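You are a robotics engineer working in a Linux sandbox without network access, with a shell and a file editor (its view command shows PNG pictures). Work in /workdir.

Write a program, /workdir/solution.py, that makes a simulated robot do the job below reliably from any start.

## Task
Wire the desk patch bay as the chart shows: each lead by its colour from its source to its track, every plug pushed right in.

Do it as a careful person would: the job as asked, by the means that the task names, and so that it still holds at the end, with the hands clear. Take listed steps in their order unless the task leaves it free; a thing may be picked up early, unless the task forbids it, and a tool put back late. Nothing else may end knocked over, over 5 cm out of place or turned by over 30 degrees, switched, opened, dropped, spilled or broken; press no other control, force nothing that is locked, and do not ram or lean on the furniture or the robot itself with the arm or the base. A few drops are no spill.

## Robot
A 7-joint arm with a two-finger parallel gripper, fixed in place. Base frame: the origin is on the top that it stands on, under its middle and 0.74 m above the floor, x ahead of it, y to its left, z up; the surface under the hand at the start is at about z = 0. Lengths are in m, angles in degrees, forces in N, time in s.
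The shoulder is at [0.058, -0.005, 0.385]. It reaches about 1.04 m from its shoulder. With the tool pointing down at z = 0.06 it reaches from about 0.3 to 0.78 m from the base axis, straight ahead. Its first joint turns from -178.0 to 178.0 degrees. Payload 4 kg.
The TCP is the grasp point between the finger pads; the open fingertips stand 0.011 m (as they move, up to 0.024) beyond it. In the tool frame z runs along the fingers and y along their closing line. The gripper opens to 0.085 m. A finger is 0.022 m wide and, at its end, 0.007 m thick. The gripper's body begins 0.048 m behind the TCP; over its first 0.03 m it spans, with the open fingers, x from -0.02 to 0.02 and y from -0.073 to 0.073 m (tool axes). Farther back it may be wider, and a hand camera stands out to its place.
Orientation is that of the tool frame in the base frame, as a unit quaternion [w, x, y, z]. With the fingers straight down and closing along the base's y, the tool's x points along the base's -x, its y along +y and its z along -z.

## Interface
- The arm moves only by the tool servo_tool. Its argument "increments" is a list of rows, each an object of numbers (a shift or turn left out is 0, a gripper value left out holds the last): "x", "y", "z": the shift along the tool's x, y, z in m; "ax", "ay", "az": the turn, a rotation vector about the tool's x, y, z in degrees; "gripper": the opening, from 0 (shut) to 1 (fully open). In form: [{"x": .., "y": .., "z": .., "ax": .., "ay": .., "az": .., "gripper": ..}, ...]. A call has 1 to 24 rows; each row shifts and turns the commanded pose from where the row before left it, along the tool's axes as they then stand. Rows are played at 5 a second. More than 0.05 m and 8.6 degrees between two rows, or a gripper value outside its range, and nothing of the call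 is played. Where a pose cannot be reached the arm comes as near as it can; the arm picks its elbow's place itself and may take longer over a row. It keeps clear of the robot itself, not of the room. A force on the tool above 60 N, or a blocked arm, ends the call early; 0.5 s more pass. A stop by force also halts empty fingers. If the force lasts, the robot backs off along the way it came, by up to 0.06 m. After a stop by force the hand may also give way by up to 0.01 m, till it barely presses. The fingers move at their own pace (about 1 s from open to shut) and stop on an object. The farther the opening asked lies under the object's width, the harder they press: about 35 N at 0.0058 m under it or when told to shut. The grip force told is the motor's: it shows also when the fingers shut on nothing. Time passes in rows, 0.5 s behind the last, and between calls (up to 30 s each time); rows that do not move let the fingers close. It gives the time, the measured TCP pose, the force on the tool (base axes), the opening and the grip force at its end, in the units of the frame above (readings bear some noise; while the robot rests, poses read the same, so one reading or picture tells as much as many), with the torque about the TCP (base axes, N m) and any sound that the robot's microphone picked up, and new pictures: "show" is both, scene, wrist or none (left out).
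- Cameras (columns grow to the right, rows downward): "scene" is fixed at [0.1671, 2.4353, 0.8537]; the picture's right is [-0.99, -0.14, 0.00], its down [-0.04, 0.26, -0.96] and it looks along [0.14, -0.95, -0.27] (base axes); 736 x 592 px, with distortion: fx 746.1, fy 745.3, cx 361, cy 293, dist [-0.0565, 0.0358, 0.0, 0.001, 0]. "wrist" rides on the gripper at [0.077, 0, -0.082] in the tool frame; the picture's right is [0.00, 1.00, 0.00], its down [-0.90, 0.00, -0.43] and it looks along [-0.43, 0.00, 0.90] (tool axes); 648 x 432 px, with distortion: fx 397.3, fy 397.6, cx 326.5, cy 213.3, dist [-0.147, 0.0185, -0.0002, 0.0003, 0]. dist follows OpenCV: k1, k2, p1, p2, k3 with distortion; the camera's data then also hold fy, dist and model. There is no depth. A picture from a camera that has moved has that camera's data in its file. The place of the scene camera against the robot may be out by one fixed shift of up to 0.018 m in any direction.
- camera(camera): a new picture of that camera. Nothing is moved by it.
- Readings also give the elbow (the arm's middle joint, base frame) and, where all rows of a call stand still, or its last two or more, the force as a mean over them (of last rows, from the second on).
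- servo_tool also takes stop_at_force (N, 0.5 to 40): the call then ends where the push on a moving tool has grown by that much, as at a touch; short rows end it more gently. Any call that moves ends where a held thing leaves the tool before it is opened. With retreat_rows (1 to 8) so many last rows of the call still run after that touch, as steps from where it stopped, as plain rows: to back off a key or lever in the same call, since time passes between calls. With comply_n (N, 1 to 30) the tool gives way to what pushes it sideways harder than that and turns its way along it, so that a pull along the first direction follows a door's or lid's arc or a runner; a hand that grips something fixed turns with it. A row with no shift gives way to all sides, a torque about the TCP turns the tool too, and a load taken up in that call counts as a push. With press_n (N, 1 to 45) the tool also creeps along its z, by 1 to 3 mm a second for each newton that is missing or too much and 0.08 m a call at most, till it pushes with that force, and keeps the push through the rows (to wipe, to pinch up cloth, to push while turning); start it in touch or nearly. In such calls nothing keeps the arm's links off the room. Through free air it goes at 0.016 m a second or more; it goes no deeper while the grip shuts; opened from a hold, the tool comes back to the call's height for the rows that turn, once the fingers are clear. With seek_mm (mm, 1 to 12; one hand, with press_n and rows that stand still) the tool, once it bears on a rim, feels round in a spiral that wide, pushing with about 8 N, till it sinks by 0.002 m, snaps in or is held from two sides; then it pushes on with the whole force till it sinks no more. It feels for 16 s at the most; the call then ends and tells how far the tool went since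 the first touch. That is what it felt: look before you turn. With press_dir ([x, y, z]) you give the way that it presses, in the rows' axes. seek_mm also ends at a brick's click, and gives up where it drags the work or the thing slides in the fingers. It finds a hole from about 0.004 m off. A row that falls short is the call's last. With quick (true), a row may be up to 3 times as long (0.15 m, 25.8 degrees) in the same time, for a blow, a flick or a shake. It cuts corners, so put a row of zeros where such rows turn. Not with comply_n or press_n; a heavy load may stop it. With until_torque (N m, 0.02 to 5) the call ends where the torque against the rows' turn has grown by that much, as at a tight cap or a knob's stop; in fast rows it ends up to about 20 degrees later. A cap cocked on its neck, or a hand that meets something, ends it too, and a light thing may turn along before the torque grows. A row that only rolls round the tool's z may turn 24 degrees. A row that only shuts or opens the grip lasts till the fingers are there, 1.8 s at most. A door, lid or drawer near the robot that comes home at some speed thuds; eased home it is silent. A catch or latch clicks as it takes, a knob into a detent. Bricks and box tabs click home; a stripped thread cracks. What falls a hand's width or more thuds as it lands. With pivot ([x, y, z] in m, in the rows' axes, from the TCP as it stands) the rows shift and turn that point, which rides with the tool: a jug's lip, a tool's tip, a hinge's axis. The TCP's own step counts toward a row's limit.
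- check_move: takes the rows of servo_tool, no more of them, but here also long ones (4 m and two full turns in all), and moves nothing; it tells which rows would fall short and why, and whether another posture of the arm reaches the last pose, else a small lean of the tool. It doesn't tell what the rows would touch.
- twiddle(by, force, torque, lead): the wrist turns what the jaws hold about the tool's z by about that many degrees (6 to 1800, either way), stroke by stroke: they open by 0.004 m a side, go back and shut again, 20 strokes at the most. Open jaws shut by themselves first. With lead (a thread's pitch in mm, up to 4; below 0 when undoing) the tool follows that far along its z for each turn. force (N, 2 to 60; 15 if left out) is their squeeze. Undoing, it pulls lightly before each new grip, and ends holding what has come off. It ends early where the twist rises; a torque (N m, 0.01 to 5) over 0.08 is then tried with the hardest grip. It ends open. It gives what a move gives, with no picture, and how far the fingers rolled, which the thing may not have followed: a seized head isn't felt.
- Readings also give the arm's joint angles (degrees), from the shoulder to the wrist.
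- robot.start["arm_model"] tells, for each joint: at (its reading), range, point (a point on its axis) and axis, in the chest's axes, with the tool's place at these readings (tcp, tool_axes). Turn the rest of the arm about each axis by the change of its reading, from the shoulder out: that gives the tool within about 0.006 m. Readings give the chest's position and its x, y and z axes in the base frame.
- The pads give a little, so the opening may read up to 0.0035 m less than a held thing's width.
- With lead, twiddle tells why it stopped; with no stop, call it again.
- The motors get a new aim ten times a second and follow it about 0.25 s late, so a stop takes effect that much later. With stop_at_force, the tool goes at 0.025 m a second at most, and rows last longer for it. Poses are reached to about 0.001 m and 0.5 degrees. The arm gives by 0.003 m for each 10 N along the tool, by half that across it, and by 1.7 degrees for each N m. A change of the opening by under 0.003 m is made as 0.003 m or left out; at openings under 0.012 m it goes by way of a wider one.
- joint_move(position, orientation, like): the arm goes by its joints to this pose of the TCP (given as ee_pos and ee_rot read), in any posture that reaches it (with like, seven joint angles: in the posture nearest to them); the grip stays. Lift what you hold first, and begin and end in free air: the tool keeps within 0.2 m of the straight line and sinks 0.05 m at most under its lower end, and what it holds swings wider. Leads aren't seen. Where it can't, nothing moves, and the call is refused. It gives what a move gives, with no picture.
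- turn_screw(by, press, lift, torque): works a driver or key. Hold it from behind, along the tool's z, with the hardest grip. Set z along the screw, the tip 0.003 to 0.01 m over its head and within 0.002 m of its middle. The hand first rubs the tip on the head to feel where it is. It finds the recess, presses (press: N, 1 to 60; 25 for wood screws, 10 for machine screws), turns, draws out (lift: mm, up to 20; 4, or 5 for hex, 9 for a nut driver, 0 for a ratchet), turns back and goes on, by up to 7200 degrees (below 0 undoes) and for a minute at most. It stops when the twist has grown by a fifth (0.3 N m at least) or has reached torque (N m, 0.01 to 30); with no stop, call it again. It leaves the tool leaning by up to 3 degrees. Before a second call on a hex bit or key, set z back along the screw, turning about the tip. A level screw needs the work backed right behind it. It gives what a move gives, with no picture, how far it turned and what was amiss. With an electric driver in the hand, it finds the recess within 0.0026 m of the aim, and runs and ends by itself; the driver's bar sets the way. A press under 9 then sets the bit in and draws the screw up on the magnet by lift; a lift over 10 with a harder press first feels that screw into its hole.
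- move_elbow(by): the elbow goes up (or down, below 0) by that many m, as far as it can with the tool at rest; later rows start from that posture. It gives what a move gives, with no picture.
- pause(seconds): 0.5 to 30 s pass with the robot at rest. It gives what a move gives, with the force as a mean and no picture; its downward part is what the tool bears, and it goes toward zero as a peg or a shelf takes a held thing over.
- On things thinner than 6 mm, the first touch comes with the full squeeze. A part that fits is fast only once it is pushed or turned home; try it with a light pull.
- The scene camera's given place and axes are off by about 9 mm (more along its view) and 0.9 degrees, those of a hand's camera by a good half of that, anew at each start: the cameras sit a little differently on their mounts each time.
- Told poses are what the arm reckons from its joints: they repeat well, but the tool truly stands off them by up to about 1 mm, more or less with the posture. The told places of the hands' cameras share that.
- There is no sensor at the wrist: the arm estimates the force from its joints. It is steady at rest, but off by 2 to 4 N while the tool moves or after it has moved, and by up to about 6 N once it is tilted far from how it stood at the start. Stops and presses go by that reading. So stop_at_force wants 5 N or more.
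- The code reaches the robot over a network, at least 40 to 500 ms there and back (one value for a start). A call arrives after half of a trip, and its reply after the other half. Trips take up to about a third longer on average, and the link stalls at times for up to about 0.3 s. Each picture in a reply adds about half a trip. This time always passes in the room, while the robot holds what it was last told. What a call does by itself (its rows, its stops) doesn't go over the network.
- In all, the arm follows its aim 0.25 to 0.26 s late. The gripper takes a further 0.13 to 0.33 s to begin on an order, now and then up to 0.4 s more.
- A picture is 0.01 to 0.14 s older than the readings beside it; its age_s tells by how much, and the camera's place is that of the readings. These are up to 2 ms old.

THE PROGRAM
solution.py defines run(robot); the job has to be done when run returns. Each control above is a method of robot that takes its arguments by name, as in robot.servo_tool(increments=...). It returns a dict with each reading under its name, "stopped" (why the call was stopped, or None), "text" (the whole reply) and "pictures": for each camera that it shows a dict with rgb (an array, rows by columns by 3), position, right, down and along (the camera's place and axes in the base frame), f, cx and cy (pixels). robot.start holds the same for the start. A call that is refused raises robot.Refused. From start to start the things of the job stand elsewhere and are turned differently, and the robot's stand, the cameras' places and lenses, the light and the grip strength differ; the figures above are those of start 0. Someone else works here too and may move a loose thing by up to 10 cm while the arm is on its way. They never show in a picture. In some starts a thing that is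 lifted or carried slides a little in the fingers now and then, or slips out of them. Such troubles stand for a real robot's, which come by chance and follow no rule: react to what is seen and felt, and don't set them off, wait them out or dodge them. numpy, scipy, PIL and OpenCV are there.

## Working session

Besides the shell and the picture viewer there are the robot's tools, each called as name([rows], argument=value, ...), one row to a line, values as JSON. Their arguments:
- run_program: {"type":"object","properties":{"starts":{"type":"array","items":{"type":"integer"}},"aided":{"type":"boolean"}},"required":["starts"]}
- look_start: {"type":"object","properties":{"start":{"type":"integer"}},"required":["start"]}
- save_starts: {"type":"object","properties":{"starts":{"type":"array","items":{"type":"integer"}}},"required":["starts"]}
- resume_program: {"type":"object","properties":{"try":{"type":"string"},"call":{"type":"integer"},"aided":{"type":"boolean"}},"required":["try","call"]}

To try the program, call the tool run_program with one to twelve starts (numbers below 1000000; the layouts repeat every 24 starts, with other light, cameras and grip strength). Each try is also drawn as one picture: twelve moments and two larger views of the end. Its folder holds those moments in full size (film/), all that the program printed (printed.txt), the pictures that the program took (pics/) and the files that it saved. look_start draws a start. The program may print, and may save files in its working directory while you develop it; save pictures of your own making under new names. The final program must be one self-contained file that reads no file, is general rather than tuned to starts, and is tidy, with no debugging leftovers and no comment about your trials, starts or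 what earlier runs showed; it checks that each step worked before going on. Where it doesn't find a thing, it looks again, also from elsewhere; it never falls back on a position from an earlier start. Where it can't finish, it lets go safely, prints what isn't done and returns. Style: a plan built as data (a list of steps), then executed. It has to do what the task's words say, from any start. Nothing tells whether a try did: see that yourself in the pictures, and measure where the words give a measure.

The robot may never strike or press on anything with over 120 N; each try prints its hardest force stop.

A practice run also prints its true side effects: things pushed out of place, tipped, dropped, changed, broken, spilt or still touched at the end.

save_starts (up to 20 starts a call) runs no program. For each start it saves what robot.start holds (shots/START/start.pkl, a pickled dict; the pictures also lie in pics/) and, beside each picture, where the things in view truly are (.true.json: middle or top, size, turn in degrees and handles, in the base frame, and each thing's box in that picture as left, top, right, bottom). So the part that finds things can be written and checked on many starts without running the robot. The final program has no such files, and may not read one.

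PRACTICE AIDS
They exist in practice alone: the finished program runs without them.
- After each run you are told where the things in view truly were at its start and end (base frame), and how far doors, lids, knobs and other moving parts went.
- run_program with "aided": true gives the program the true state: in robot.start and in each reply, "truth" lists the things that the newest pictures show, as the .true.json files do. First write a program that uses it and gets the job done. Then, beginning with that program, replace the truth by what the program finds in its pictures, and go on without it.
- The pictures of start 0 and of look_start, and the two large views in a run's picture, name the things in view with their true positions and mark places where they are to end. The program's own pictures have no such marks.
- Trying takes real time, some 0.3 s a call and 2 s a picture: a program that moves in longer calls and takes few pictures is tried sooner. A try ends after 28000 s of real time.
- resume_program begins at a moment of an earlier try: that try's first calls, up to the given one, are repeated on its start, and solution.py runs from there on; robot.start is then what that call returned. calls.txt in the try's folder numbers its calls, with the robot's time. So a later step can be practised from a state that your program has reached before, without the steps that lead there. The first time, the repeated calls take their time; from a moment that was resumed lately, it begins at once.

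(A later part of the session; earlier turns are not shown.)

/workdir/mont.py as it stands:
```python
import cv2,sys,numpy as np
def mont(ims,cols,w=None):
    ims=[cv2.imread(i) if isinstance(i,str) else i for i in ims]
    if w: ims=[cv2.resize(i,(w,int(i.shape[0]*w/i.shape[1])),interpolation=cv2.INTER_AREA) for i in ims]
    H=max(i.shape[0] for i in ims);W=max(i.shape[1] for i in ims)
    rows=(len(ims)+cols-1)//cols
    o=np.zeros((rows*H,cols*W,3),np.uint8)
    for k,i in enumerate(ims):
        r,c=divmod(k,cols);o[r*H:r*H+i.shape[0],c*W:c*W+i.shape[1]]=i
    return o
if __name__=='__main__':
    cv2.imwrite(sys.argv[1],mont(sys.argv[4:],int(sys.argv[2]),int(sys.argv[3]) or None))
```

```bash
cd /workdir; cat src/g_room.py src/b_arm.py
```

```text
# ---------------------------------------------------------------- free room and routes

PLATE = Box((-0.15, -0.22, 0.065), (0.12, 0.22, 0.1))
DANGLE = 0.33
PEG = np.outer([0.0, 0.009, 0.018, 0.028, 0.038], UP)


class Room:
    """What the hand has to keep clear of: solids, standing plugs, and the cables between them."""

    def __init__(self, arm):
        self.arm = arm
        shoulder = arm.joints.shoulder
        self.solids = {"plate": PLATE,
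                       "column": Box(flat(shoulder) - [0.05, 0.05, 0], shoulder + [0.05, 0.05, 0.06])}
        self.pegs, self.cords, self.tethers = {}, {}, {}
        self.shapes = {}
        self.front = np.zeros(3)
        self.perch = flat(shoulder) + unit(flat(arm.pose.p - shoulder)) * 0.46

    def add_bay(self, bay):
        self.solids.update(bay_solids(bay))
        foot, self.front = flat(self.arm.joints.shoulder), -bay.R[:, 1]
        self.perch = foot + unit(flat(bay.out((-0.1 * np.sign(bay.into(foot)[0]), -0.25, 0.0))) - foot) * 0.46

    def leads(self):
        return [*self.pegs.values(), *self.cords.values(), *self.tethers.values()]

    def shape(self, gap):
        """The hand's boxes, and points on the outlines of its fingers and of the rest."""
        key = round(gap, 3)
        if key not in self.shapes:
            boxes = hand_boxes(key)
            self.shapes[key] = boxes, [np.concatenate([box.edges(0.012) for box in part])
                                       for part in (boxes[:4], boxes[4:])]
        return self.shapes[key]

    def clearance(self, p, R, gap):
        """By pose: the room round the fingers (the table left out), and round the rest of the hand."""
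        result = []
        for k, outline in enumerate(self.shape(gap)[1]):
            points = outline @ R.transpose(0, 2, 1) + p[:, None]
            least = points[..., 2].min(1) if k else np.full(len(p), 1.0)
            for solid in self.solids.values():
                least = np.minimum(least, solid.distance(points).min(1))
            result.append(least)
        if "chart" in self.solids:
            joints = self.arm.joints
            wrist = p - joints.hand * R[:, :, 2]
            forearm = wrist + np.multiply.outer((0.0, 0.08, 0.16), unit(joints.shoulder + UP * 0.2 - wrist))
            result[1] = np.minimum(result[1], self.solids["chart"].distance(forearm).min(0) - 0.065)
        return result

    def distances(self, p, R, gap, things):
        """By pose and by point of these things: its distance from the hand."""
        points = np.concatenate([[UP * 9.0], *things])
        local = (points - p[:, None]) @ R
        return np.min([box.distance(local) for box in self.shape(gap)[0]], 0)

    def brush(self, p, R, gap):
        """By pose: how much the hand is in the way of the cables."""
        return np.sqrt(ramp(self.distances(p, R, gap, self.cords.values()), 0.015, -0.01).sum(1) + 1) - 1

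    def passable(self, path, gap, hang):
        """Whether a path is within easy reach and free."""
        p, R = stacked(along_path(path, 0.025, 8))
        ease = self.arm.joints.ease(p, R)
        return ease.min() >= min(0.0, ease[0] - 2, ease[-1] - 2) and self.free(p, R, gap, hang)

    def free(self, p, R, gap, hang):
        """Whether the hand, and what hangs so far below it, keep their distance at these poses."""
        rooms = [(np.minimum(np.minimum(*self.clearance(p, R, gap)), p[:, 2] - PAD_END), 0.025),
                 (self.distances(p, R, gap, self.leads()).min(1), 0.035)]
        if hang:
            below = p[:, None] - UP * np.linspace(0.05, hang - 0.03, 10)[:, None]
            near = cKDTree(np.concatenate([[UP * 9.0], *self.leads()])).query(below)[0]
            rooms += [(near.min(1), 0.09), (self.solids["bay"].distance(below).min(1), 0.06),
                      (self.solids["column"].distance(below).min(1), 0.09)]
        return all(room.min() >= min(margin, room[0] - 0.004, room[-1] - 0.004) for room, margin in rooms)

    def eased(self, path):
        """The path with the hand leaning in or out where the arm would not reach it well."""
        joints, leans = self.arm.joints, np.arange(-40, 41, 10)
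        options = [Pose(pose.p, turn(np.cross(UP, pose.p - joints.shoulder), lean) @ pose.R)
                   for pose in path for lean in leans]
        cost = joints.strain(*stacked(options)).reshape(len(path), -1) + np.abs(leans) / 20
        return [options[k * len(leans) + best] for k, best in enumerate(cost.argmin(1))]

    def raised(self, pose, height, hang=0.0):
        """The pose lifted to a height, and drawn in or out to where the arm reaches it well.

        With a dangling lead the hand also comes upright, as far as the wrist allows.
        """
        joints = self.arm.joints
        pose = pose + UP * max(height - pose.p[2], 0.0)
        if hang:
            down = unit(unit(flat(pose.p - joints.shoulder)) * 0.55 * ramp(height, 0.42, 0.6) - UP)
            pose = Pose(pose.p, turn(np.cross(pose.R[:, 2], down), between(pose.R[:, 2], down)) @ pose.R)
        wrist = pose.p - joints.hand * pose.R[:, 2] - joints.shoulder
        near, far = (np.sqrt(max(r ** 2 - wrist[2] ** 2, 0.03)) for r in (0.36, 0.69))
        near = max(near, 0.1 + np.sqrt(max(joints.lower ** 2 - (joints.upper - wrist[2]) ** 2, 0.0)))
        out = np.linalg.norm(wrist[:2])
        pose = pose + unit(flat(wrist)) * (np.clip(out, near, far) - out)
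        return pose if joints.ease(*stacked([pose]))[0] > 2 else self.eased([pose])[0]

    def arc(self, start, goal, long_way):
        """Poses from start to goal that carry the wrist round the robot and turn the hand evenly."""
        joints = self.arm.joints

        def parts(pose):
            wrist = pose.p - joints.hand * pose.R[:, 2] - joints.shoulder
            R = turn(UP, -bearing(wrist)) @ pose.R
            tilt = unit(np.cross(-UP, R[:, 2])) * between(-UP, R[:, 2])
            yaw = bearing(Rotation.from_rotvec(-tilt, degrees=True).apply(R[:, 0]))
            return np.array([bearing(wrist), yaw, *tilt, np.linalg.norm(wrist[:2]), wrist[2]])

        first = parts(start)
        change = parts(goal) - first
        change[:2] = wrap(change[:2])
        change[1] -= 360 * np.sign(change[1]) * long_way
        count = max(int(np.abs(change[:5]).max() // 30) + 1, 4)
        poses = []
        for v in first + np.arange(1, count + 1)[:, None] / count * change:
            R = (turn(UP, v[0]) @ Rotation.from_rotvec(v[2:5], degrees=True).as_matrix()
                 @ axes(-UP, heading(v[1])))
            wrist = joints.shoulder + heading(v[0]) * v[5] + UP * v[6]
            poses.append(Pose(wrist + joints.hand * R[:, 2], R))
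        return poses

    def routes(self, start, goal, gap, hang):
        """Yields free paths from start to goal, the lowest and most direct first."""
        shapes = [(height, 0.0, 0.0) for height in (0.0, 0.16, 0.3, 0.42)]
        if hang:
            shapes = [(hang + extra, bow, hang) for extra in (0.04, 0.11, 0.18) for bow in (0.0, 0.08, 0.16)]
            shapes += [(hang + extra, 0.08, 0.0) for extra in (0.18, 0.11, 0.04)]
        for (height, bow, below), long_way in itertools.product(shapes, (False, True)):
            a, b = (self.raised(q, height, hang) if height else q for q in (start, goal))
            arc = self.arc(a, b, long_way)
            arc = [pose + self.front * bow * np.sin(np.pi * (k + 1) / len(arc)) for k, pose in enumerate(arc)]
            if self.passable([start, a, *arc, goal], gap, below):
                yield long_way, [a, *arc, goal]

    def best_routes(self, start, goal, gap, hang):
        """Yields a few of the routes, those that turn the hand the long way round last."""
        later, count = [], 0
        for long_way, route in self.routes(start, goal, gap, hang):
            count += not long_way
            if long_way:
                later.append(route)
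            elif count <= 3:
                yield route
            if count >= 3 and len(later) >= 3:
                break
        yield from later[:3]

    def drive(self, goal, then, hang):
        """Goes to goal without a change of posture, if the poses in then can follow."""
        arm = self.arm
        for _ in range(2):
            route = next((route for route in self.best_routes(arm.pose, goal, arm.gap, hang)
                          if arm.can_follow([*route, *then])), None)
            if route is None:
                break
            if arm.follow(route, step=0.025 if hang else 0.045):
                return True
        return False

    def perched(self, pose):
        """The pose in free air where the arm may swing to another posture, turned like this one."""
        turned = bearing(self.perch - self.arm.joints.shoulder) - bearing(pose.p - self.arm.joints.shoulder)
        return Pose(self.perch + UP * 0.45, axes(-UP, heading(bearing(pose.R[:, 1]) + 90 + turned)))

    def travel(self, goal, then=(), hang=0.0):
        """Goes to goal in a posture from which the poses in then can be followed.

        hang is the length of what dangles from the hand.
        """
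        if self.drive(goal, then, hang):
            return True
        perch = self.perched(goal)
        postures = (posture for route in self.best_routes(perch, goal, self.arm.gap, hang)
                    for posture in self.arm.joints.postures([perch, *route, *then]))
        return any(self.swing(posture, hang) and self.drive(goal, then, hang)
                   for posture in itertools.islice(postures, 3))

    def swing(self, posture, hang):
        """Lifts the hand and goes by the joints to a posture, if the way there is free."""
        arm, joints = self.arm, self.arm.joints
        if arm.pose.p[2] < 0.4:
            arm.follow([arm.pose + UP * 0.06 * (arm.pose.p[2] < 0.25), self.raised(arm.pose, 0.45, hang)], step=0.03)
        wrist_last = np.append(posture[:4], arm.angles[4:])
        for stops in ([posture], [wrist_last, posture]):
            legs = zip([arm.angles, *stops], stops)
            p, R = stacked([joints.chain(q)[0] for a, b in legs for q in joints.line(a, b, 5)])
            if p[:, 2].min() > min(p[0, 2] - 0.03, 0.36 if hang else 0.2) and self.free(p, R, arm.gap, 0.0):
                return all(arm.swing(stop) for stop in stops)
        return False

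    def onward(self, grip, path):
        """The poses from a grip to the end of a path, with a dangling lead and in one posture."""
        for route in self.best_routes(grip.lifted, path[0], 2 * grip.radius, DANGLE):
            poses = [grip.lifted, *route, *path[1:]]
            if self.arm.joints.manage([grip.before, grip.pose, *poses]):
                return poses
        return None

    def viewpoints(self, target, distances, elevations):
        """Free and reachable tool poses that see target above the fingers, the nearest first."""
        arm = self.arm
        poses = []
        for distance, elevation, side, roll in itertools.product(
                distances, np.radians(elevations), np.arange(0.0, 360.0, 30.0), np.arange(0.0, 360.0, 45.0)):
            way = heading(side) * np.cos(elevation) + UP * np.sin(elevation)
            eye, up = target + way * distance, turn(way, roll) @ -unit(heading(side) - way * (way @ heading(side)))
            if not any(solid.hides(eye, target + way * 0.02) for solid in self.solids.values()):
                poses.append(arm.aimed(eye, target - up * distance * 0.15, up))
        if not poses:
            return []
        p, R = stacked(poses)
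        strain = arm.joints.strain(p, R, arm.angles[5] < 0)
        keep = np.flatnonzero((strain < 3) & (p[:, 2] > 0.08) & (R[:, 2, 2] < -0.4))
        cost = (strain + np.linalg.norm(p - arm.pose.p, axis=1) / 0.5
                + [pose.angle_to(arm.pose) / 120 for pose in poses])
        keep = keep[np.argsort(cost[keep])][:250]
        if len(keep):
            room = np.minimum(np.minimum(*self.clearance(p[keep], R[keep], arm.gap)),
                              self.distances(p[keep], R[keep], arm.gap, self.leads()).min(1))
            keep = keep[room > 0.04]
        return [poses[k] for k in keep]

# ---------------------------------------------------------------- the robot

FULL_GAP = 0.085
PAD_HALF = 0.011
PAD_END = 0.025


class Halted(Exception):
    """A step did not work; it may be tried again."""


def hand_boxes(gap):
    """The hand's shape in the tool frame at an opening, the two pads first."""
    g = gap / 2
    end = PAD_END - 0.057 * (1 - np.sqrt(1 - ((g - 0.006) / 0.057) ** 2))
    back = end - PAD_END
    sides = [((-PAD_HALF, g, end - 0.037), (PAD_HALF, g + 0.007, end)),
             ((-0.009, g + 0.007, end - 0.04), (0.009, g + 0.013, end - 0.006)),
             ((-0.015, g, back - 0.036), (0.015, g + 0.031, back - 0.013)),
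             ((-0.019, g, -0.078), (0.019, 0.062 + g / 4, back - 0.036))]
    boxes = [Box(np.multiply(low, (1, s, 1)), np.multiply(high, (1, s, 1)))
             for low, high in sides for s in (1, -1)]
    camera = Pose((0.08, 0, -0.092), turn((0, 1, 0), -25.5))
    return boxes + [Box((-0.019, -0.043, -0.1), (0.019, 0.043, -0.048)),
                    Box((-0.056, -0.018, -0.121), (-0.03, 0.018, -0.082)),
                    Box((-0.016, -0.022, -0.021), (0.016, 0.022, 0.019), camera),
                    Box((-0.06, -0.008, -0.005), (0, 0.008, 0.005), camera),
                    Box((0.03, -0.05, -0.166), (0.079, 0.05, -0.141)),
                    Box((-0.038, -0.026, -0.26), (0.038, 0.026, -0.1)),
                    Box((-0.026, -0.038, -0.26), (0.026, 0.038, -0.1)),
                    Box((-0.046, -0.046, -0.355), (0.046, 0.046, -0.26))]


class Joints:
    """A close model of the arm: a ball joint, an elbow and another ball joint."""

    SWIVELS = np.arange(-60.0, 61.0, 10.0)

    def __init__(self, start):
        model = start["arm_model"]
        points = np.array(model["point"]) + start["chest position"]
        tcp = np.array(model["tcp"]) + start["chest position"]
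        self.shoulder = np.append(points[0, :2], points[1, 2])
        self.upper, self.lower, self.hand = (
            np.linalg.norm(a - b) for a, b in
            ((points[3], points[1]), (points[5], points[3]), (tcp, points[5])))
        self.low, self.high = np.array(model["range"], float).T
        self.at, self.axes, self.points = np.array(model["at"], float), unit(model["axis"]), points
        self.tool = Pose(tcp, np.transpose(model["tool_axes"]))

    def slack(self, q):
        return np.minimum(q - self.low, self.high - q)

    def line(self, first, last, step):
        """Postures from one to another, at most step degrees apart."""
        count = int(np.abs(last - first).max() // step) + 2
        return np.clip(np.linspace(first, last, count), self.low + 1, self.high - 1)

    def chain(self, q):
        """At these joint angles: the tool's pose, the elbow's height, and how each joint moves them."""
        spins = Rotation.from_rotvec(self.axes * (q - self.at)[:, None], degrees=True).as_matrix()
        links = [Pose(point - spin @ point, spin) for point, spin in zip(self.points, spins)]
        links = list(itertools.accumulate(links, Pose.__matmul__))
        tool, (p, R) = links[-1] @ self.tool, stacked(links)
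        ways, points = np.einsum("nij,knj->kni", R, [self.axes, self.points])
        points += p
        effect = np.hstack([np.cross(ways, tool.p - points) / self.hand, ways]).T
        lift = np.cross(ways, points[3] - points)[:, 2] * (np.arange(7) < 3)
        return tool, points[3, 2], effect, lift

    def step(self, q, pose, urge=0.0):
        """Joint angles nearer to a pose, clear of their ends, and by urge with a higher elbow."""
        tool, _, effect, lift = self.chain(q)
        spin = Rotation.from_matrix(pose.R @ tool.R.T).as_rotvec()
        miss = np.append((pose.p - tool.p) / self.hand, spin)
        inverse = effect.T @ np.linalg.inv(effect @ effect.T + 1e-3 * np.eye(6))
        ends = np.sign((self.low + self.high) / 2 - q) * np.maximum(30 - self.slack(q), 0)
        drift = ends * (0.1 + urge / 2) + lift * urge * 120
        return q + np.degrees(inverse @ miss) + drift - inverse @ effect @ drift, np.linalg.norm(miss)

    def relaxed(self, q):
        """The posture with the elbow raised if it has sunk to one side, and by how much."""
        pose, height, *_ = self.chain(q)
        better = q
        for _ in range(15):
            better = self.step(better, pose, 1.0)[0]
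        gain = self.chain(better)[1] - height
        return (better, gain) if gain > 0.015 else (q, 0.0)

    def leg(self, q, poses):
        """How many steps of a path may be made before the posture is seen to again."""
        motion = np.cumsum([a.angle_to(b) + 150 * np.linalg.norm(a.p - b.p)
                            for a, b in zip(poses, poses[1:])])
        return int(np.clip(np.sum(motion < min(self.slack(q)[[4, 6]].min() + 20, 110)), 3, 24))

    def can_track(self, q, path):
        """Whether the joints, moving as little as they can, follow a path from a posture."""
        poses = along_path(path, 0.03, 7)
        while len(poses) > 1:
            q = self.relaxed(q)[0]
            count = self.leg(q, poses)
            for pose in poses[1:count + 1]:
                q, miss = self.step(self.step(q, pose)[0], pose)
                if miss > 0.04 or self.slack(q).min() < 3 or q[3] < 19:
                    return False
            poses = poses[count:]
        return True

    def solve(self, p, R):
        """Joint angles by pose, elbow swivel and wrist flip, and the reach to spare by pose."""
        span = p - self.hand * R[:, :, 2] - self.shoulder
        length = np.linalg.norm(span, axis=1)
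        spare = self.upper + self.lower - length
        line = unit(span)
        length = np.clip(length, self.upper - self.lower + 1e-3, self.upper + self.lower - 1e-4)
        ahead = (self.upper ** 2 - self.lower ** 2 + length ** 2) / (2 * length)
        above = unit(UP - line * line[:, 2:])
        swivel = np.radians(self.SWIVELS)[None, :, None]
        aside = above[:, None] * np.cos(swivel) + np.cross(line, above)[:, None] * np.sin(swivel)
        elbow = (line * ahead[:, None])[:, None] + aside * np.sqrt(
            self.upper ** 2 - ahead ** 2)[:, None, None]
        upper, lower = unit(elbow), unit((line * length[:, None])[:, None] - elbow)
        hinge = unit(np.cross(upper, lower))
        lean = np.where(np.sum(flat(upper) * np.cross(hinge, UP), -1) < 0, -1.0, 1.0)
        q1 = bearing(upper * lean[..., None])
        q2 = lean * between(upper, UP)
        pivot = heading(q1 + 90)
        q3 = np.degrees(np.arctan2(np.sum(np.cross(hinge, pivot) * upper, -1),
                                   np.sum(hinge * pivot, -1)))
        forearm = np.stack([np.cross(hinge, lower), hinge, lower], -2)
        wrist = forearm @ (R * [-1.0, -1.0, 1.0])[:, None]
        q5 = -np.degrees(np.arctan2(wrist[..., 1, 2], wrist[..., 0, 2]))
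        q6 = np.degrees(np.arccos(np.clip(wrist[..., 2, 2], -1, 1)))
        q7 = -np.degrees(np.arctan2(wrist[..., 2, 1], -wrist[..., 2, 0]))
        arm = [q1, q2, q3, between(upper, lower)]
        return np.stack([np.stack(arm + [q5, q6, q7], -1),
                         np.stack(arm + [wrap(q5 + 180), -q6, wrap(q7 + 180)], -1)], 2), spare

    def ease(self, p, R):
        """How comfortably each pose is reached, in degrees to spare; below zero it is not."""
        q, spare = self.solve(p, R)
        slack = self.slack(q)[..., 0, [1, 3, 5]].min(-1)
        slack = (slack - np.maximum(np.abs(self.SWIVELS) - 30, 0) / 3).max(1)
        return np.min([slack - 3, (spare - 0.012) * 1000, self.forward(q) - 6], 0)

    def forward(self, q):
        """By pose: how far the upper arm leans toward the hand. Past upright the shoulder winds up."""
        return q[:, len(self.SWIVELS) // 2, 0, 1]

    def costs(self, p, R):
        """The joint angles and their cost, by pose, swivel and flip; 100 or more is out of reach."""
        q, spare = self.solve(p, R)
        slack = self.slack(q)
        stretch = (np.maximum(1 - spare / 0.06, 0) ** 2 + np.maximum(1.5 - self.forward(q) / 12, 0) ** 2
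                   + 100.0 * ((spare < 0.012) | (self.forward(q) < 3)))
        return q, (np.sum(np.maximum(1 - slack / [40, 20, 40, 15, 60, 20, 60], 0) ** 2, -1)
                   + (self.SWIVELS[:, None] / 60) ** 2 + stretch[:, None, None]
                   + np.maximum(1 - np.abs(q[..., 5]) / 20, 0) ** 2 + 100.0 * (slack.min(-1) < 3))

    def strain(self, p, R, flipped=None):
        """By pose: the cost of its best posture, with a little more for a flip of the wrist."""
        cost = self.costs(p, R)[1].min(1)
        if flipped is not None:
            cost[:, int(not flipped)] += 1.0
        return cost.min(1)

    def postures(self, path):
        """Yields postures at a path's first pose from which the joints can follow it."""
        q, cost = self.costs(*stacked(path[:1]))
        q, cost, kinds = q.reshape(-1, 7), (cost + [0.0, 1.0]).ravel(), set()
        for k in np.argsort(cost)[:np.sum(cost < 100)]:
            kind = (q[k, 5] > 0, q[k, 6] > 0)
            if kind not in kinds:
                kinds.add(kind)
                if self.can_track(q[k], path):
                    yield q[k]

    def manage(self, path):
        return next(self.postures(path), None) is not None


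class Arm:
    """Moves the tool by poses in the base frame, and takes the hand camera's pictures."""

    def __init__(self, robot):
        self.robot = robot
        self.note(robot.start)
        self.joints = Joints(robot.start)
        self.lens = Lens(robot.start["pictures"]["wrist"], self.pose)

    def note(self, reply):
        w, x, y, z = reply["ee_rot"]
        self.pose = Pose(reply["ee_pos"], Rotation.from_quat([x, y, z, w]).as_matrix())
        self.gap = reply["finger_gap"]
        self.force = np.array(reply["wrist_force"], float)
        self.angles = np.array(reply["joint angles"], float)
        return reply

    @staticmethod
    def rows(poses):
        rows = []
        for a, b in zip(poses, poses[1:]):
            step = a.inverse() @ b
            values = [*step.p, *Rotation.from_matrix(step.R).as_rotvec(degrees=True)]
            rows.append(dict(zip(("x", "y", "z", "ax", "ay", "az"), map(float, values))))
        return rows

    def servo(self, rows, **options):
        return self.note(self.robot.servo_tool(increments=rows, **options))

    def follow(self, path, step=0.04, angle=8.0):
        """Goes through the poses with the elbow kept up; False if the arm falls short of them."""
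        poses = along_path([self.pose, *path], step, angle)
        far, misses = len(poses) > 8, 0
        while len(poses) > 1 and misses < 3:
            rise = self.joints.relaxed(self.angles)[1] if far else 0.0
            if rise:
                self.note(self.robot.move_elbow(by=float(rise)))
            count = self.joints.leg(self.angles, poses)
            leg = poses[:count + 1]
            stopped = self.servo(self.rows(leg))["stopped"]
            if stopped:
                raise Halted(f"a move was stopped: {stopped}")
            apart = [np.linalg.norm(self.pose.p - pose.p) / 0.015 + self.pose.angle_to(pose) / 5 for pose in leg]
            if apart[-1] < 1.5:
                poses = poses[count:]
            else:
                misses += 1
                poses = along_path([self.pose, *poses[min(np.argmin(apart) + 1, len(poses) - 1):]], step, angle)
        return misses < 3

    def move(self, path, **options):
        if not self.follow(path, **options):
            raise Halted("the arm fell short of its way")

    def shift(self, by, step=0.01, **options):
        """Shifts the commanded pose, which under load is not the measured one."""
        return self.servo(self.rows(along_path([self.pose, self.pose + by], step, 8))[:24], **options)

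    def can_follow(self, path):
        if not self.joints.can_track(self.angles, [self.pose, *path]):
            return False
        poses = along_path([self.pose, *path], 0.5, 90)
        while len(poses) > 25:
            detours = [a.angle_to(b) + 200 * np.linalg.norm(a.p - b.p) for a, b in zip(poses, poses[2:])]
            del poses[1 + int(np.argmin(detours))]
        return "robot's body" not in self.robot.check_move(increments=self.rows(poses))["text"]

    def swing(self, posture):
        """Goes by the joints to a posture, in legs that keep close to the straight way there."""
        for q in self.joints.line(self.angles, posture, 50)[1:]:
            pose = self.joints.chain(q)[0]
            x, y, z, w = Rotation.from_matrix(pose.R).as_quat().tolist()
            try:
                self.note(self.robot.joint_move(position=pose.p.tolist(), orientation=[w, x, y, z],
                                                like=q.tolist()))
            except self.robot.Refused:
                continue
        return np.abs(self.angles - posture).max() < 45

    def open_to(self, gap):
        return self.servo([{"gripper": float(np.clip(gap / FULL_GAP, 0, 1))}])

    def look(self, wait=1):
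        reply = self.servo([{"x": 0.0}] * wait, show="wrist")
        return View(self.lens, reply["pictures"]["wrist"], self.pose, self.gap)

    def aimed(self, eye, target, up):
        """The tool's pose that puts the camera at eye, on target, with up at the picture's top."""
        down, left, along = axes(np.subtract(target, eye), -np.asarray(up, float)).T
        return Pose(eye, np.column_stack([-left, down, along])) @ self.lens.mount.inverse()
```

```bash
cd /workdir; cat trace.py; cat dev.py; cat t28.py; cat sv.py; cat e10.py
```

```text
# ---- development tracing
import pickle,time,traceback,functools
LOG=open('log.txt','w')
np.set_printoptions(precision=4,suppress=True,linewidth=170)
STATE={'t':0,'calls':0,'truth':[]}
def log(*a): print('%6.1f #%d'%(STATE['t'],STATE['calls']),*a,file=LOG,flush=True)
VIEWS=[]
def short(x):
    if isinstance(x,Plug): return 'Plug(%s %s %.2f)'%(np.round(x.middle,4),np.round(x.way,2),x.score)
    if isinstance(x,Grip): return 'Grip(%s a%d%s c%.1f %s)'%('cable' if x.radius<.004 else '',x.angle,'f'*x.flip,x.cost,short(x.plug))
    if isinstance(x,Pose): return 'Pose(%s z%s)'%(np.round(x.p,3),np.round(x.R[:,2],2))
    if isinstance(x,View): return 'V%d'%x.number
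    if isinstance(x,(list,tuple)): return '['+', '.join(short(y) for y in x[:3])+(' ..%d'%len(x) if len(x)>3 else '')+']'
    if isinstance(x,np.ndarray): return str(np.round(x,3))
    if isinstance(x,float): return '%.4g'%x
    return str(x)[:80]
def hook(cls,name,after=None,before=True):
    f=getattr(cls,name)
    @functools.wraps(f)
    def g(self,*a,**k):
        if before: log('>',name,*map(short,a),k or '')
        t=time.process_time()
        try: r=f(self,*a,**k)
        except Halted as e:
            if not hasattr(e,'told'):
                e.told=1;log('!',name,e);dump()
            raise
        if after: after(self,r,a,time.process_time()-t)
        return r
    setattr(cls,name,g)
def pdir(t):
    s=np.sin(np.radians(t['tilt']));return heading(np.float64(t['yaw']-90))*s-UP*np.cos(np.radians(t['tilt']))
def err(p,colour):
    T=[t for t in STATE['truth'] if t['name']==colour+' plug']
    if not T: return ''
    t=min(T,key=lambda t:np.linalg.norm(p.at(.012)-t['centre']))
    return 'err %s tilt %d/%d'%(np.round((p.at(.012)-t['centre'])*1000,1),between(p.way,-UP),t['tilt'])
def dump():
    j=STATE.get('job')
    if not j or not j.planner: return
    h=j.holding
    pickle.dump(dict(pose=(j.arm.pose.p,j.arm.pose.R),gap=j.arm.gap,angles=j.arm.angles,pegs=j.room.pegs,cords=j.room.cords,tethers=j.room.tethers,taken=j.planner.taken,nviews=len(VIEWS),wiring=j.wiring,
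        holding=h and (h[0],h[1].held.middle,h[1].held.way)),open('state%d.pkl'%STATE['calls'],'wb'))
_init=Job.__init__
def __init(s,r): _init(s,r);STATE['job']=s
Job.__init__=__init
class Spy:
    def __init__(s,r): s.r=r;s.Refused=r.Refused;s.start=r.start
    def __getattr__(s,n):
        f=getattr(s.r,n)
        def g(**k):
            STATE['calls']+=1
            try: r=f(**k)
            except s.Refused as e: log('REFUSED',n,str(e)[:300]);raise
            STATE['t']=r.get('time_s',STATE['t']);STATE['reply']=r
            if r.get('truth'): STATE['truth']=r['truth']
            if r.get('stopped'): log('STOP',r['stopped'][:70],r['ee_pos'],r['wrist_force'])
            if r.get('sound'): log('SOUND',r['sound'])
            if n=='check_move' and 'every row is in reach' not in r['text']: log('check:',r['text'][:110].replace('\n',' '))
            if n=='joint_move': log('joint_move',r['joint angles'])
            return r
        return g
def _look(self,v,a,t): v.number=len(VIEWS);VIEWS.append(dict(told=(v.told.p,v.told.R),tool=(v.tool.p,v.tool.R),gap=v.gap,truth=[t for t in STATE['truth'] if 'plug' in t['name'] or 'lead' in t['name']],png=cv2.imencode('.png',v.image)[1].tobytes()));log('view',len(VIEWS)-1,np.round(v.camera.p,2))
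hook(Arm,'look',_look,False)
for n in ('first_end','second_end','fetch','take','insert','find_the_bay','read_the_chart','survey_the_table','put_down','straighten','make_room','mend'): hook(Job,n)
hook(Job,'measure_the_bay',lambda s,r,a,t:log('bay',s.bay.p,bearing(s.bay.R[:,0]),s.arm.lens.mount.p,s.wiring))
hook(Job,'press',lambda s,r,a,t:log('pressed',a,s.arm.pose.p,s.arm.force,s.arm.gap),False)
hook(Job,'checked',lambda s,r,a,t:log('checked',short(r.plug),err(r.plug,a[0]) if r.radius>.004 else ''),False)
hook(Sight,'plugs',lambda s,r,a,t:log('plugs',a[1],[short(p)+err(p,a[1]) for p in r]),False)
HELD=[]
def _held(s,r,a,t):
    c=s.holding[0];w=r.moved(s.arm.pose);log('in hand',short(r),s.arm.gap,err(w,c))
    HELD.append((len(VIEWS)-1,c,r.middle,r.way,[t for t in STATE['truth'] if t['name']==c+' plug']))
hook(Job,'measure_held',_held,False)
def mir(s,v): return v@s.bay.R*[s.planner.side,1,1]
def _found(s,r,a,t):
    o=[]
    for p in r[0]:
        c=mir(s,p.middle-flat(s.bay.p));o.append('(%.3f %.3f %.3f h%d)'%(*c,bearing(mir(s,p.way))%360))
        if s.plugged(a[0]): c=mir(s,p.middle-flat(s.planner.mouth(s.ends(a[0])[0])));o.append('r%d D%d'%(np.linalg.norm(c[:2])*1000,bearing(c)%360))
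    log('found',a[0],*o)
hook(Job,'find',_found,False)
TRACKS=[]
_follow=Arm.follow
def follow(s,path,*a,**k):
    q=s.angles.copy();p0=s.pose;r=_follow(s,path,*a,**k);TRACKS.append((q,[(p.p,p.R) for p in [p0,*path]],s.angles.copy(),r))
    if not r: log('fell short',s.angles)
    return r
Arm.follow=follow
_sp=stands_proud
def stands_proud(v,m):
    r=_sp(v,m);T=[t for t in STATE['truth'] if t['name'].endswith('plug') and np.linalg.norm(flat(t['centre']-m))<.01]
    log('proud %.1f'%(r*1000),[t['centre'][2] for t in T]);return r
deg=lambda s,v:round(bearing(v@s.bay.R*[s.side,1,1])%360)
hook(Planner,'to_second',lambda s,r,a,t:len(a)>3 or log('to second',[(round(float(x[0]),1),x[1].angle,round(bearing(x[2]@s.bay.R*[s.side,1,1])%360),round(float(x[3][3].p[2]),2)) for x in r],'%.1fs'%t),False)
hook(Room,'travel',lambda s,r,a,t:r or log('travel failed',short(a[0])),False)
hook(Planner,'to_first',lambda s,r,a,t:len(a)<3 or log('to first',a[1],[(round(float(x[0]),1),deg(s,x[1].middle-flat(s.mouth(a[0][0]))),deg(s,x[2]),int(x[3][4].p[2]*1000)) for x in r],'%.1fs'%t),False)
hook(Planner,'lanes',lambda s,r,a,t:log('lanes',len(r),short(r[:1]),'%.1fs'%t),False)
hook(Planner,'any_grips',lambda s,r,a,t:log('any grips',len(a[1]),short(r),'%.1fs'%t),False)
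hook(Sight,'cable',lambda s,r,a,t:CORDS.append((a[1],r,[v.number for v in a[0]])),False)
CORDS=[]
hook(Job,'survey_the_cables',lambda s,r,a,t:dump(),False)
_run=run
def run(robot):
    try: _run(Spy(robot))
    except Exception: log(traceback.format_exc()[-300:])
    finally:
        pickle.dump(TRACKS,open('tracks.pkl','wb'))
        pickle.dump((CORDS,HELD),open('cords.pkl','wb'))
        pickle.dump(VIEWS,open('views.pkl','wb'))
from core import *
import pickle,glob,os,time
from mont import mont
np.set_printoptions(precision=4,suppress=True,linewidth=170)
def lastrun(k=-1): return sorted(glob.glob('/workdir/runs/*/'))[k]
def startof(d): return int(d.rstrip('/').split('start')[-1].split('_')[0])
def load(d,err=None):
    s=pickle.load(open(f'/workdir/shots/{startof(d)%24}/start.pkl','rb'))
    class R: start=s
    arm=Arm(R);V=[]
    for x in pickle.load(open(d+'views.pkl','rb')):
        v=View.__new__(View);v.lens=arm.lens;v.told=Pose(*x['told']);v.tool=Pose(*x['tool']);v.gap=x['gap'];v.image=x['rgb'] if 'rgb' in x else cv2.imdecode(np.frombuffer(x['png'],np.uint8),1);v.grey=v.rgb.mean(2);v.layers={};V.append(v)
    return arm,V
def tri(vs,px):
    A=np.zeros((3,3));b=np.zeros(3)
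    for v,p in zip(vs,px):
        r=unit(v.rays(np.array(p,float)));M=np.eye(3)-np.outer(r,r);A+=M;b+=M@v.camera.p
    return np.linalg.solve(A,b)
def bgr(v): return v.rgb[...,::-1].astype(np.uint8).copy()
def world(d,first=3):
    """rebuilds calibration, sight, planner from a run's views"""
    arm,V=load(d)
    import re
    L=open(d+'log.txt').read()
    idx=lambda name:int(re.search(r'view (\d+)',L[L.index('> '+name):]).group(1))
    a,b=idx('measure_the_bay'),idx('survey_the_table')
    fr=[f for f in map(find_bay,V[:a]) if f][0]
    fr=facing_front(calibrate(arm.lens,V[:a],fr)[0],V[:a])
    ch=find_chart(V[a-1],fr)
    if not ch or not read_chart(V[a-1],ch[1],table_grey(V[:a],fr)): fr=Pose(fr.p,turn(UP,180)@fr.R);ch=find_chart(V[a-1],fr);print('flipped',d)
    grey=table_grey(V[:a],fr)
    fr,n=calibrate(arm.lens,V[a:b],fr)
    room=Room(arm);room.solids.update(chart_solids(ch[0]));room.add_bay(fr)
    sight=Sight(fr,room,grey);room.front=-fr.R[:,1]
    return arm,V,room,sight,Planner(room,sight)
def lastof(s,pre=''): return sorted(glob.glob(f'/workdir/runs/{pre}*_start{s}/'))[-1]
def state(d,n):
    arm,V,room,sight,pl=world(d)
    S=pickle.load(open(d+'state%d.pkl'%n,'rb'))
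    arm.pose=Pose(*S['pose']);arm.gap=S['gap'];arm.angles=S['angles'];room.pegs.update(S['pegs']);room.tethers=S['tethers'];room.cords=S['cords'];pl.taken=S['taken']
    return arm,V[:S['nviews']],room,sight,pl,S
# offline planner test on layouts
from dev import *
import sys
L=pickle.load(open('layouts.pkl','rb'))
W=dict(red=(2,0),yellow=(0,1),green=(4,2),blue=(1,3),white=(5,4),orange=(3,5))
deg=lambda s,v:round(bearing(v@s.bay.R*[s.side,1,1])%360)
def setup(s):
    l=L[s];st=pickle.load(open(f'shots/{s}/start.pkl','rb'))
    class R: start=st
    arm=Arm(R);room=Room(arm);bay=Pose(*l['bay']);room.solids.update(chart_solids(Pose(*l['chart'])));room.add_bay(bay)
    sight=Sight(bay,room,np.ones(3));pl=Planner(room,sight);pl.taken=np.zeros((300,300),bool)
    g=level_grid(bay,np.arange(-.75,.75,.005),np.arange(-.75,.75,.005),-.03);loc=bay.into(g)
    pl.taken=(room.solids['bay'].distance(g)<0)|(loc[...,1]<-.36)|(loc[...,1]>.2)
    return l,arm,room,pl
def arch(a,b):
    t=np.linspace(0,np.pi,40)[:,None];return a+(b-a)*(1-np.cos(t))/2+UP*(.043+.105*np.sin(t)**.6)
def upieces(ps):
    a,b=ps;w=unit(a.way+b.way);m=(a.middle+b.middle)/2;h=(b.middle-a.middle)/2;r=np.linalg.norm(h);o=[]
    for s in (1,-1):
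        for d in (.06,.09,.12): o.append(Plug(flat(m+s*h-w*d)+UP*.0025,w,min((d-.025)/.12,1)))
    for t in np.radians((30,60,90,120,150)): o.append(Plug(flat(m-w*.14+h*np.cos(t)-w*r*np.sin(t))+UP*.0025,-h*np.sin(t)-w*r*np.cos(t),1.))
    return o
if __name__=='__main__':
 for s in map(int,sys.argv[1:]):
    l,arm,room,pl=setup(s);t0=time.time();print('==',s)
    ends=lambda c:sorted(zip((0,1),W[c]),key=pl.nearness,reverse=True)
    for c in sorted(W,key=lambda c:pl.nearness(ends(c)[0])):
        a,b=ends(c);ps=[Plug(*p) for p in l['plugs'][c]];out='%6s'%c
        fit=pl.leading(ps,[],a);gs=[g for p in fit for g in pl.plug_grips(p,())]
        P=sorted([(g.cost+p[0]+abs(g.angle-38)/30,g,p) for g in gs[:6] if g.cost<5 for p in pl.to_first((a,b),g.angle)[:1]],key=lambda x:x[0])
        if P: out+=' direct g%.1f a%d %s'%(P[0][1].cost,P[0][1].angle,'ok' if room.onward(P[0][1],P[0][2][3]) else 'SWING')
        elif len(ps)==2:
            G=pl.any_grips(ps,upieces(ps),())
            if G:
                la=pl.lanes(G[0]);e=pl.bay.into(la[0][2].p)*[pl.side,1,1] if la else np.zeros(3)
                out+=' fetch%s g%.1f a%d->(%.2f %.2f) %s'%('C'*(G[0].radius<.004),G[0].cost,G[0].angle,e[0],e[1],'ok' if la and room.onward(G[0],la[0]) else 'SWING')
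            else: out+=' UNREACHABLE'
        F=pl.to_first((a,b),P[0][1].angle if P else 35)
        out+=' | 1st '+(' %.1f d%d f%d z%d'%(F[0][0],deg(pl,F[0][1].middle-flat(pl.mouth(a))),deg(pl,F[0][2]),F[0][3][4].p[2]*1000) if F else 'NONE')
        room.pegs[a]=pl.mouth(a)+PEG;pl.known.clear()
        S=pl.to_second(F[0][1] if F else pl.rest(a,255),(),(a,b))
        out+=' | 2nd '+(' %.1f a%d f%d z%.2f'%(S[0][0],S[0][1].angle,bearing(S[0][2]@pl.bay.R*[pl.side,1,1])%360,S[0][3][3].p[2]) if S else 'NONE')
        room.pegs[b]=pl.mouth(b)+PEG;room.cords[c]=arch(pl.mouth(a),pl.mouth(b));pl.known.clear()
        print(out,'%.0fs'%(time.time()-t0),flush=True)
# sv.py start cols scale views... : montage of the views of the last run of a start
import sys,pickle,cv2,glob,numpy as np
from mont import mont
def views(s,pre=''):
    d=sorted(glob.glob(f'/workdir/runs/{pre}*_start{s}/'))[-1];return d,pickle.load(open(d+'views.pkl','rb'))
def img(V,k,scale,tag=''):
    im=cv2.imdecode(np.frombuffer(V[k]['png'],np.uint8),1)[...,::-1].copy()
    im=cv2.resize(im,None,fx=scale,fy=scale,interpolation=cv2.INTER_AREA);cv2.putText(im,'%s%d'%(tag,k),(3,14),0,.5,(0,255,255),1);return im
if __name__=='__main__':
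    cols,scale=int(sys.argv[1]),float(sys.argv[2]);ims=[]
    for a in sys.argv[3:]:
        s,ks=a.split(':');d,V=views(s)
        for k in ks.split(','):
            r=[int(x) for x in k.split('-')]
            ims+=[img(V,i,scale,s+':') for i in range(r[0],r[-1]+1)]
    cv2.imwrite('v/a.png',mont(ims,cols))

class Exp:
    def __init__(s,robot):
        s.job=job=Job(robot);s.arm=job.arm;s.room=job.room
        for step in (job.find_the_bay, job.read_the_chart, job.measure_the_bay, job.survey_the_table): step()
        s.pl=job.planner;s.H=lambda d:s.pl.way(np.float64(d));s.used=set()
    def leads(s,hand=1):
        job,pl=s.job,s.pl
        for colour in sorted(job.last_seen,key=lambda c:-mir(job,job.last_seen[c]-job.bay.p)[0]+.3*(c=='white')):
            if colour in s.used: continue
            s.used.add(colour)
            try:
                for k in range(2):
                    plugs,views=job.find(colour)
                    fit=pl.leading(plugs,[])
                    if hand<0: fit=[p for p in plugs if p not in fit]
                    G=[g for p in fit for g in pl.plug_grips(p,views,(35,40,45)) if g.cost<4]
                    if any(job.take(colour,g,views,[g.lifted]) for g in G[:2]): break
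                    if k==0: job.fetch(colour)
                else: continue
                s.arm.move([job.holding[1].lifted]);s.held=job.measure_held(2.0);s.colour=colour;s.last=None
                return True
            except Halted: job.let_go()
    def where(s,tag,mouth):
        arm,job=s.arm,s.job
        r=arm.servo([{}]*2,show='both')
        T=[t for t in r['truth'] if t['name']==s.colour+' plug']
        me=arm.pose.out(s.held.at(.012));T=[t for t in T if np.linalg.norm(t['centre']-me)>.015]
        L=[t for t in r['truth'] if t['name']==s.colour+' patch lead']
        o=''
        if T:
            t=T[0];c=mir(job,np.array(t['centre'])-flat(mouth));w=mir(job,pdir(t))
            o='r%d D%d z%d h%d t%d'%(np.linalg.norm(c[:2])*1000,bearing(c)%360,c[2]*1000,bearing(w)%360,t['tilt'])
        if L: o+=' m%s'%np.int32(mir(job,np.array(L[0]['centre'])-flat(mouth))*1000).tolist()
        log('R',s.colour,tag,o)
    def start(s,path):
        if s.last is None: assert s.room.travel(path[0],path[1:],DANGLE)
        else: s.arm.move(s.last[-2:-4:-1]+[s.last[0]]+s.room.arc(s.last[0],path[0],False)[:-1]+path[:1],step=.03)
        s.arm.servo([{}]*12);s.last=path
    def dump(s,k):
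        """drops the lead at the far side"""
        s.arm.move(s.last[-2:-4:-1]+[s.last[0]],step=.03)
        p=upright(s.held,s.H(200),s.pl.spot(-.36,.0+.04*k)+UP*.33,45)
        if s.room.travel(p,(),DANGLE): s.arm.follow([p+UP*-.15],step=.03)
        s.job.let_go()

def up2(held,F,tip,L,lean):
    R=turn(np.cross(UP,L),lean)@upright(held,F,tip).R
    return Pose(tip-R@held.at(TIP),R)
def lay(pl,held,mouth,h,D,F0,L0,F1,r0=.29,z=.09,lean=40):
    H=lambda d:pl.way(np.float64(d))
    over=flat(mouth)+H(D)*r0-.083*H(L0-h*73)
    down=pl.room.eased([up2(held,H(F0),over+UP*zz,H(L0),45) for zz in (.32,.25,z)])
    mid=[up2(held,H(F0+(F1-F0)*a),over+(flat(mouth)-over)*b+UP*zz,H(L0+(F1-L0)*a),l) for a,b,zz,l in ((.5,.45,z*.5+.035,lean),(1,.9,.06,lean*.6))]
    return down+mid+[upright(held,H(F1),mouth+UP*.008)]


def _run(robot):
    E=Exp(robot);pl=E.pl;arm=E.arm;job=E.job
    col=lambda c:c if pl.side>0 else 5-c
    pick=int(robot.start['ee_pos'][0]*1e4)
    for k in range(3):
        if not E.leads(1): break
        mouth=pl.mouth((0,col(2)))
        VV=[(260,350,395,225,.3),(260,350,395,255,.3),(260,325,385,235,.3),(260,370,415,240,.3)]
        j=(pick+k)%4;VV=VV[j:]+VV[:j]
        for n,v in enumerate(VV):
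            path=lay(pl,E.held,mouth,1,*v)
            try:
                E.start(path)
                arm.move(path[1:3],step=.015,angle=6);E.where('  land',mouth)
                arm.move(path[3:],step=.015,angle=6)
                E.where('laid %d/%d/%d'%v[1:4],mouth)
            except (Halted,AssertionError) as e: log('R failed',v,e);E.last=None;arm.follow([arm.pose+UP*.2])
        if not E.last: job.let_go()
        else: E.dump(k)
```

```bash
cd /workdir; ./ev.sh 0 1 7 | cut -c1-420
```

```text
== runs/035_start0/log.txt
#51 fir yellow: fetch fetch J J J J J p0.0 J J J J J
#218 sec yellow: r209D249h289 [#235 the fingers came down on something]
#239 sec yellow: r208D249h295 p0.2
#291 fir red: fetch seek p0.0
#393 sec red: r225D228h197 p-0.2 J J
#449 fir blue: fetch p20.2 p0.0
#569 sec blue: r206D299h271 p0.0
#623 fir green: fetch seek p0.0
#731 sec green: r235D241h220 straighten r246D254h240 straighten [#775 the second green plug can't be gripped]
#779 sec green: r241D254h242 p0.0
#832 fir orange: fetch J J J J J J J p4.0 p0.2 J J J J J J
#965 sec orange: r105D281h164 straighten J J J J J J J r146D289h317 straighten [#1030 the fingers shut to 0.0 mm]
#1034 sec orange: J J J J r189D284h190 straighten J J J J r229D265h220 straighten J J J J [#1098 the second orange plug can't be gripped]
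#1102 sec orange: r229D265h223 straighten r229D265h225 straighten [#1161 the second orange plug can't be gripped]
#1165 sec orange: r228D265h224 straighten r228D265h225 straighten [#1226 the second orange plug can't be gripped]
#1230 sec orange: r229D265h224 straighten r228D265h225 straighten [#1291 the second orange plug can't be gripped]
#1295 sec orange: r233D264h226 straighten r227D266h226 straighten [#1385 the second orange plug can't be gripped]
#1392 fir white: fetch [#1422 the fingers came down on something]
#1426 fir white: fetch [#1452 the white lead is not where it was]
#1456 fir white: J J p10.2 p0.0
#1528 sec white: r245D258h244 straighten r246D255h238 straighten [#1569 the second white plug can't be gripped]
#1573 sec white: r248D255h238 straighten r247D255h239 straighten [#1613 the second white plug can't be gripped]
#1617 sec white: r247D255h238 straighten r248D255h239 straighten [#1657 the second white plug can't be gripped]
#1661 sec white: r247D255h238 straighten r245D255h238 straighten [#1701 the second white plug can't be gripped]
#1705 sec white: r246D255h238 straighten r242D254h237 straighten [#1745 the second white plug can't be gripped]
#1749 sec white: r243D254h236 straighten [#1760 the white lead is not where it was]
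#1764 sec orange: r194D262h220 straighten r226D266h232 straighten J [#1808 the second orange plug can't be gripped]
#1812 sec orange: r207D267h218 straighten [#1864 the fingers came down on something]
#1868 sec orange: r210D268h231 straighten [#1882 the fingers came down on something]
#1886 sec orange: r211D268h232 straighten r224D275h241 J J J J J p0.4
#1967 sec white: r250D222h228 p0.0
== runs/035_start1/log.txt
#53 fir white: fetch J J J J fetch [#138 the white lead is not where it was]
#142 fir white: fetch [#175 the white lead is not where it was]
#179 fir white: fetch J J J J J J J J J J J J J p9.8 p9.8 p-0.4 J J J J J J J
#354 sec white: r133D303h350 straighten [#361 the second white plug can't be reached]
#365 sec white: r134D303h355 straighten [#377 the second white plug can't be reached]
#381 sec white: r134D303h352 straighten [#396 the second white plug can't be reached]
#400 sec white: r133D303h351 straighten [#406 the second white plug can't be reached]
#420 sec white: r134D303h353 straighten [#426 the second white plug can't be reached]
#433 fir orange: J J J J p-0.2
#495 sec orange: r222D254h229 p-0.6
#571 fir green: J J p-0.4
#643 sec green: r186D300h335 straighten r225D284h309 p0.2
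#727 fir blue: fetch [#762 the fingers shut to 3.5 mm]
#766 fir blue: fetch [#827 the fingers came down on something]
#831 fir blue: [#846 the fingers came down on something]
#850 fir blue: fetch p10.6 p0.0
#957 sec blue: r227D267h244 p9.8 p0.2
#1028 fir red: J J J J p10.4 p0.2 J J J J J J J
#1138 sec red: r218D282h305 J J J J p4.4 p4.0 p4.4
#1207 men red: p4.8 p4.6 p4.0 STOP#1246(the force on the tool passed its limit ) p0.0
#1256 fir yellow: fetch J J J fetch J p0.2
#1398 sec yellow: r114D267h243 p10.2 p0.4
#1464 sec white: r162D302h339 [#1488 the fingers came down on something]
#1492 sec white: J J J J J J J r162D302h339 straighten r225D255h271 p10.6 p10.2 p0.2
== runs/035_start7/log.txt
#50 fir yellow: J J J J J J p2.4 p0.0
#127 sec yellow: r192D281h318 p0.2
#182 fir red: fetch J J p0.0
#279 sec red: r212D216h184 p11.0 p0.0
#346 fir blue: J J J p11.2 p0.6
#421 sec blue: r172D319h356 straighten [#427 the second blue plug can't be reached]
#431 sec blue: r172D319h357 straighten [#437 the second blue plug can't be reached]
#441 sec blue: r171D319h357 straighten [#450 the second blue plug can't be reached]
#454 sec blue: r168D318h353 straighten [#466 the second blue plug can't be reached]
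#470 sec blue: r162D317h356 straighten [#476 the second blue plug can't be reached]
#493 fir green: fetch seek p10.0 p0.2
#612 sec green: r92D264h324 p2.4 p0.2
#679 fir orange: fetch J J p0.4
#793 sec orange: r163D317h345 p0.0
#848 fir white: [#861 the white lead is not where it was]
#865 fir white: fetch [#907 the white lead is not where it was]
#911 fir white: J seek p0.0
#986 sec white: r159D196h176 straighten [#992 the second white plug can't be reached]
#996 sec white: r160D196h177 straighten [#1012 the white lead is not where it was]
#1016 sec white: r163D196h178 straighten r132D302h351 straighten J J J J J [#1064 the white lead is not where it was]
#1068 sec white: r131D303h347 [#1089 the white lead is not where it was]
#1093 sec white: r132D302h346 straighten [#1113 the white lead is not where it was]
#1117 sec white: r132D303h347 p11.2 p0.6
#1190 sec blue: r152D318h171 straighten J J J J r233D276h290 J J J J p0.2
```

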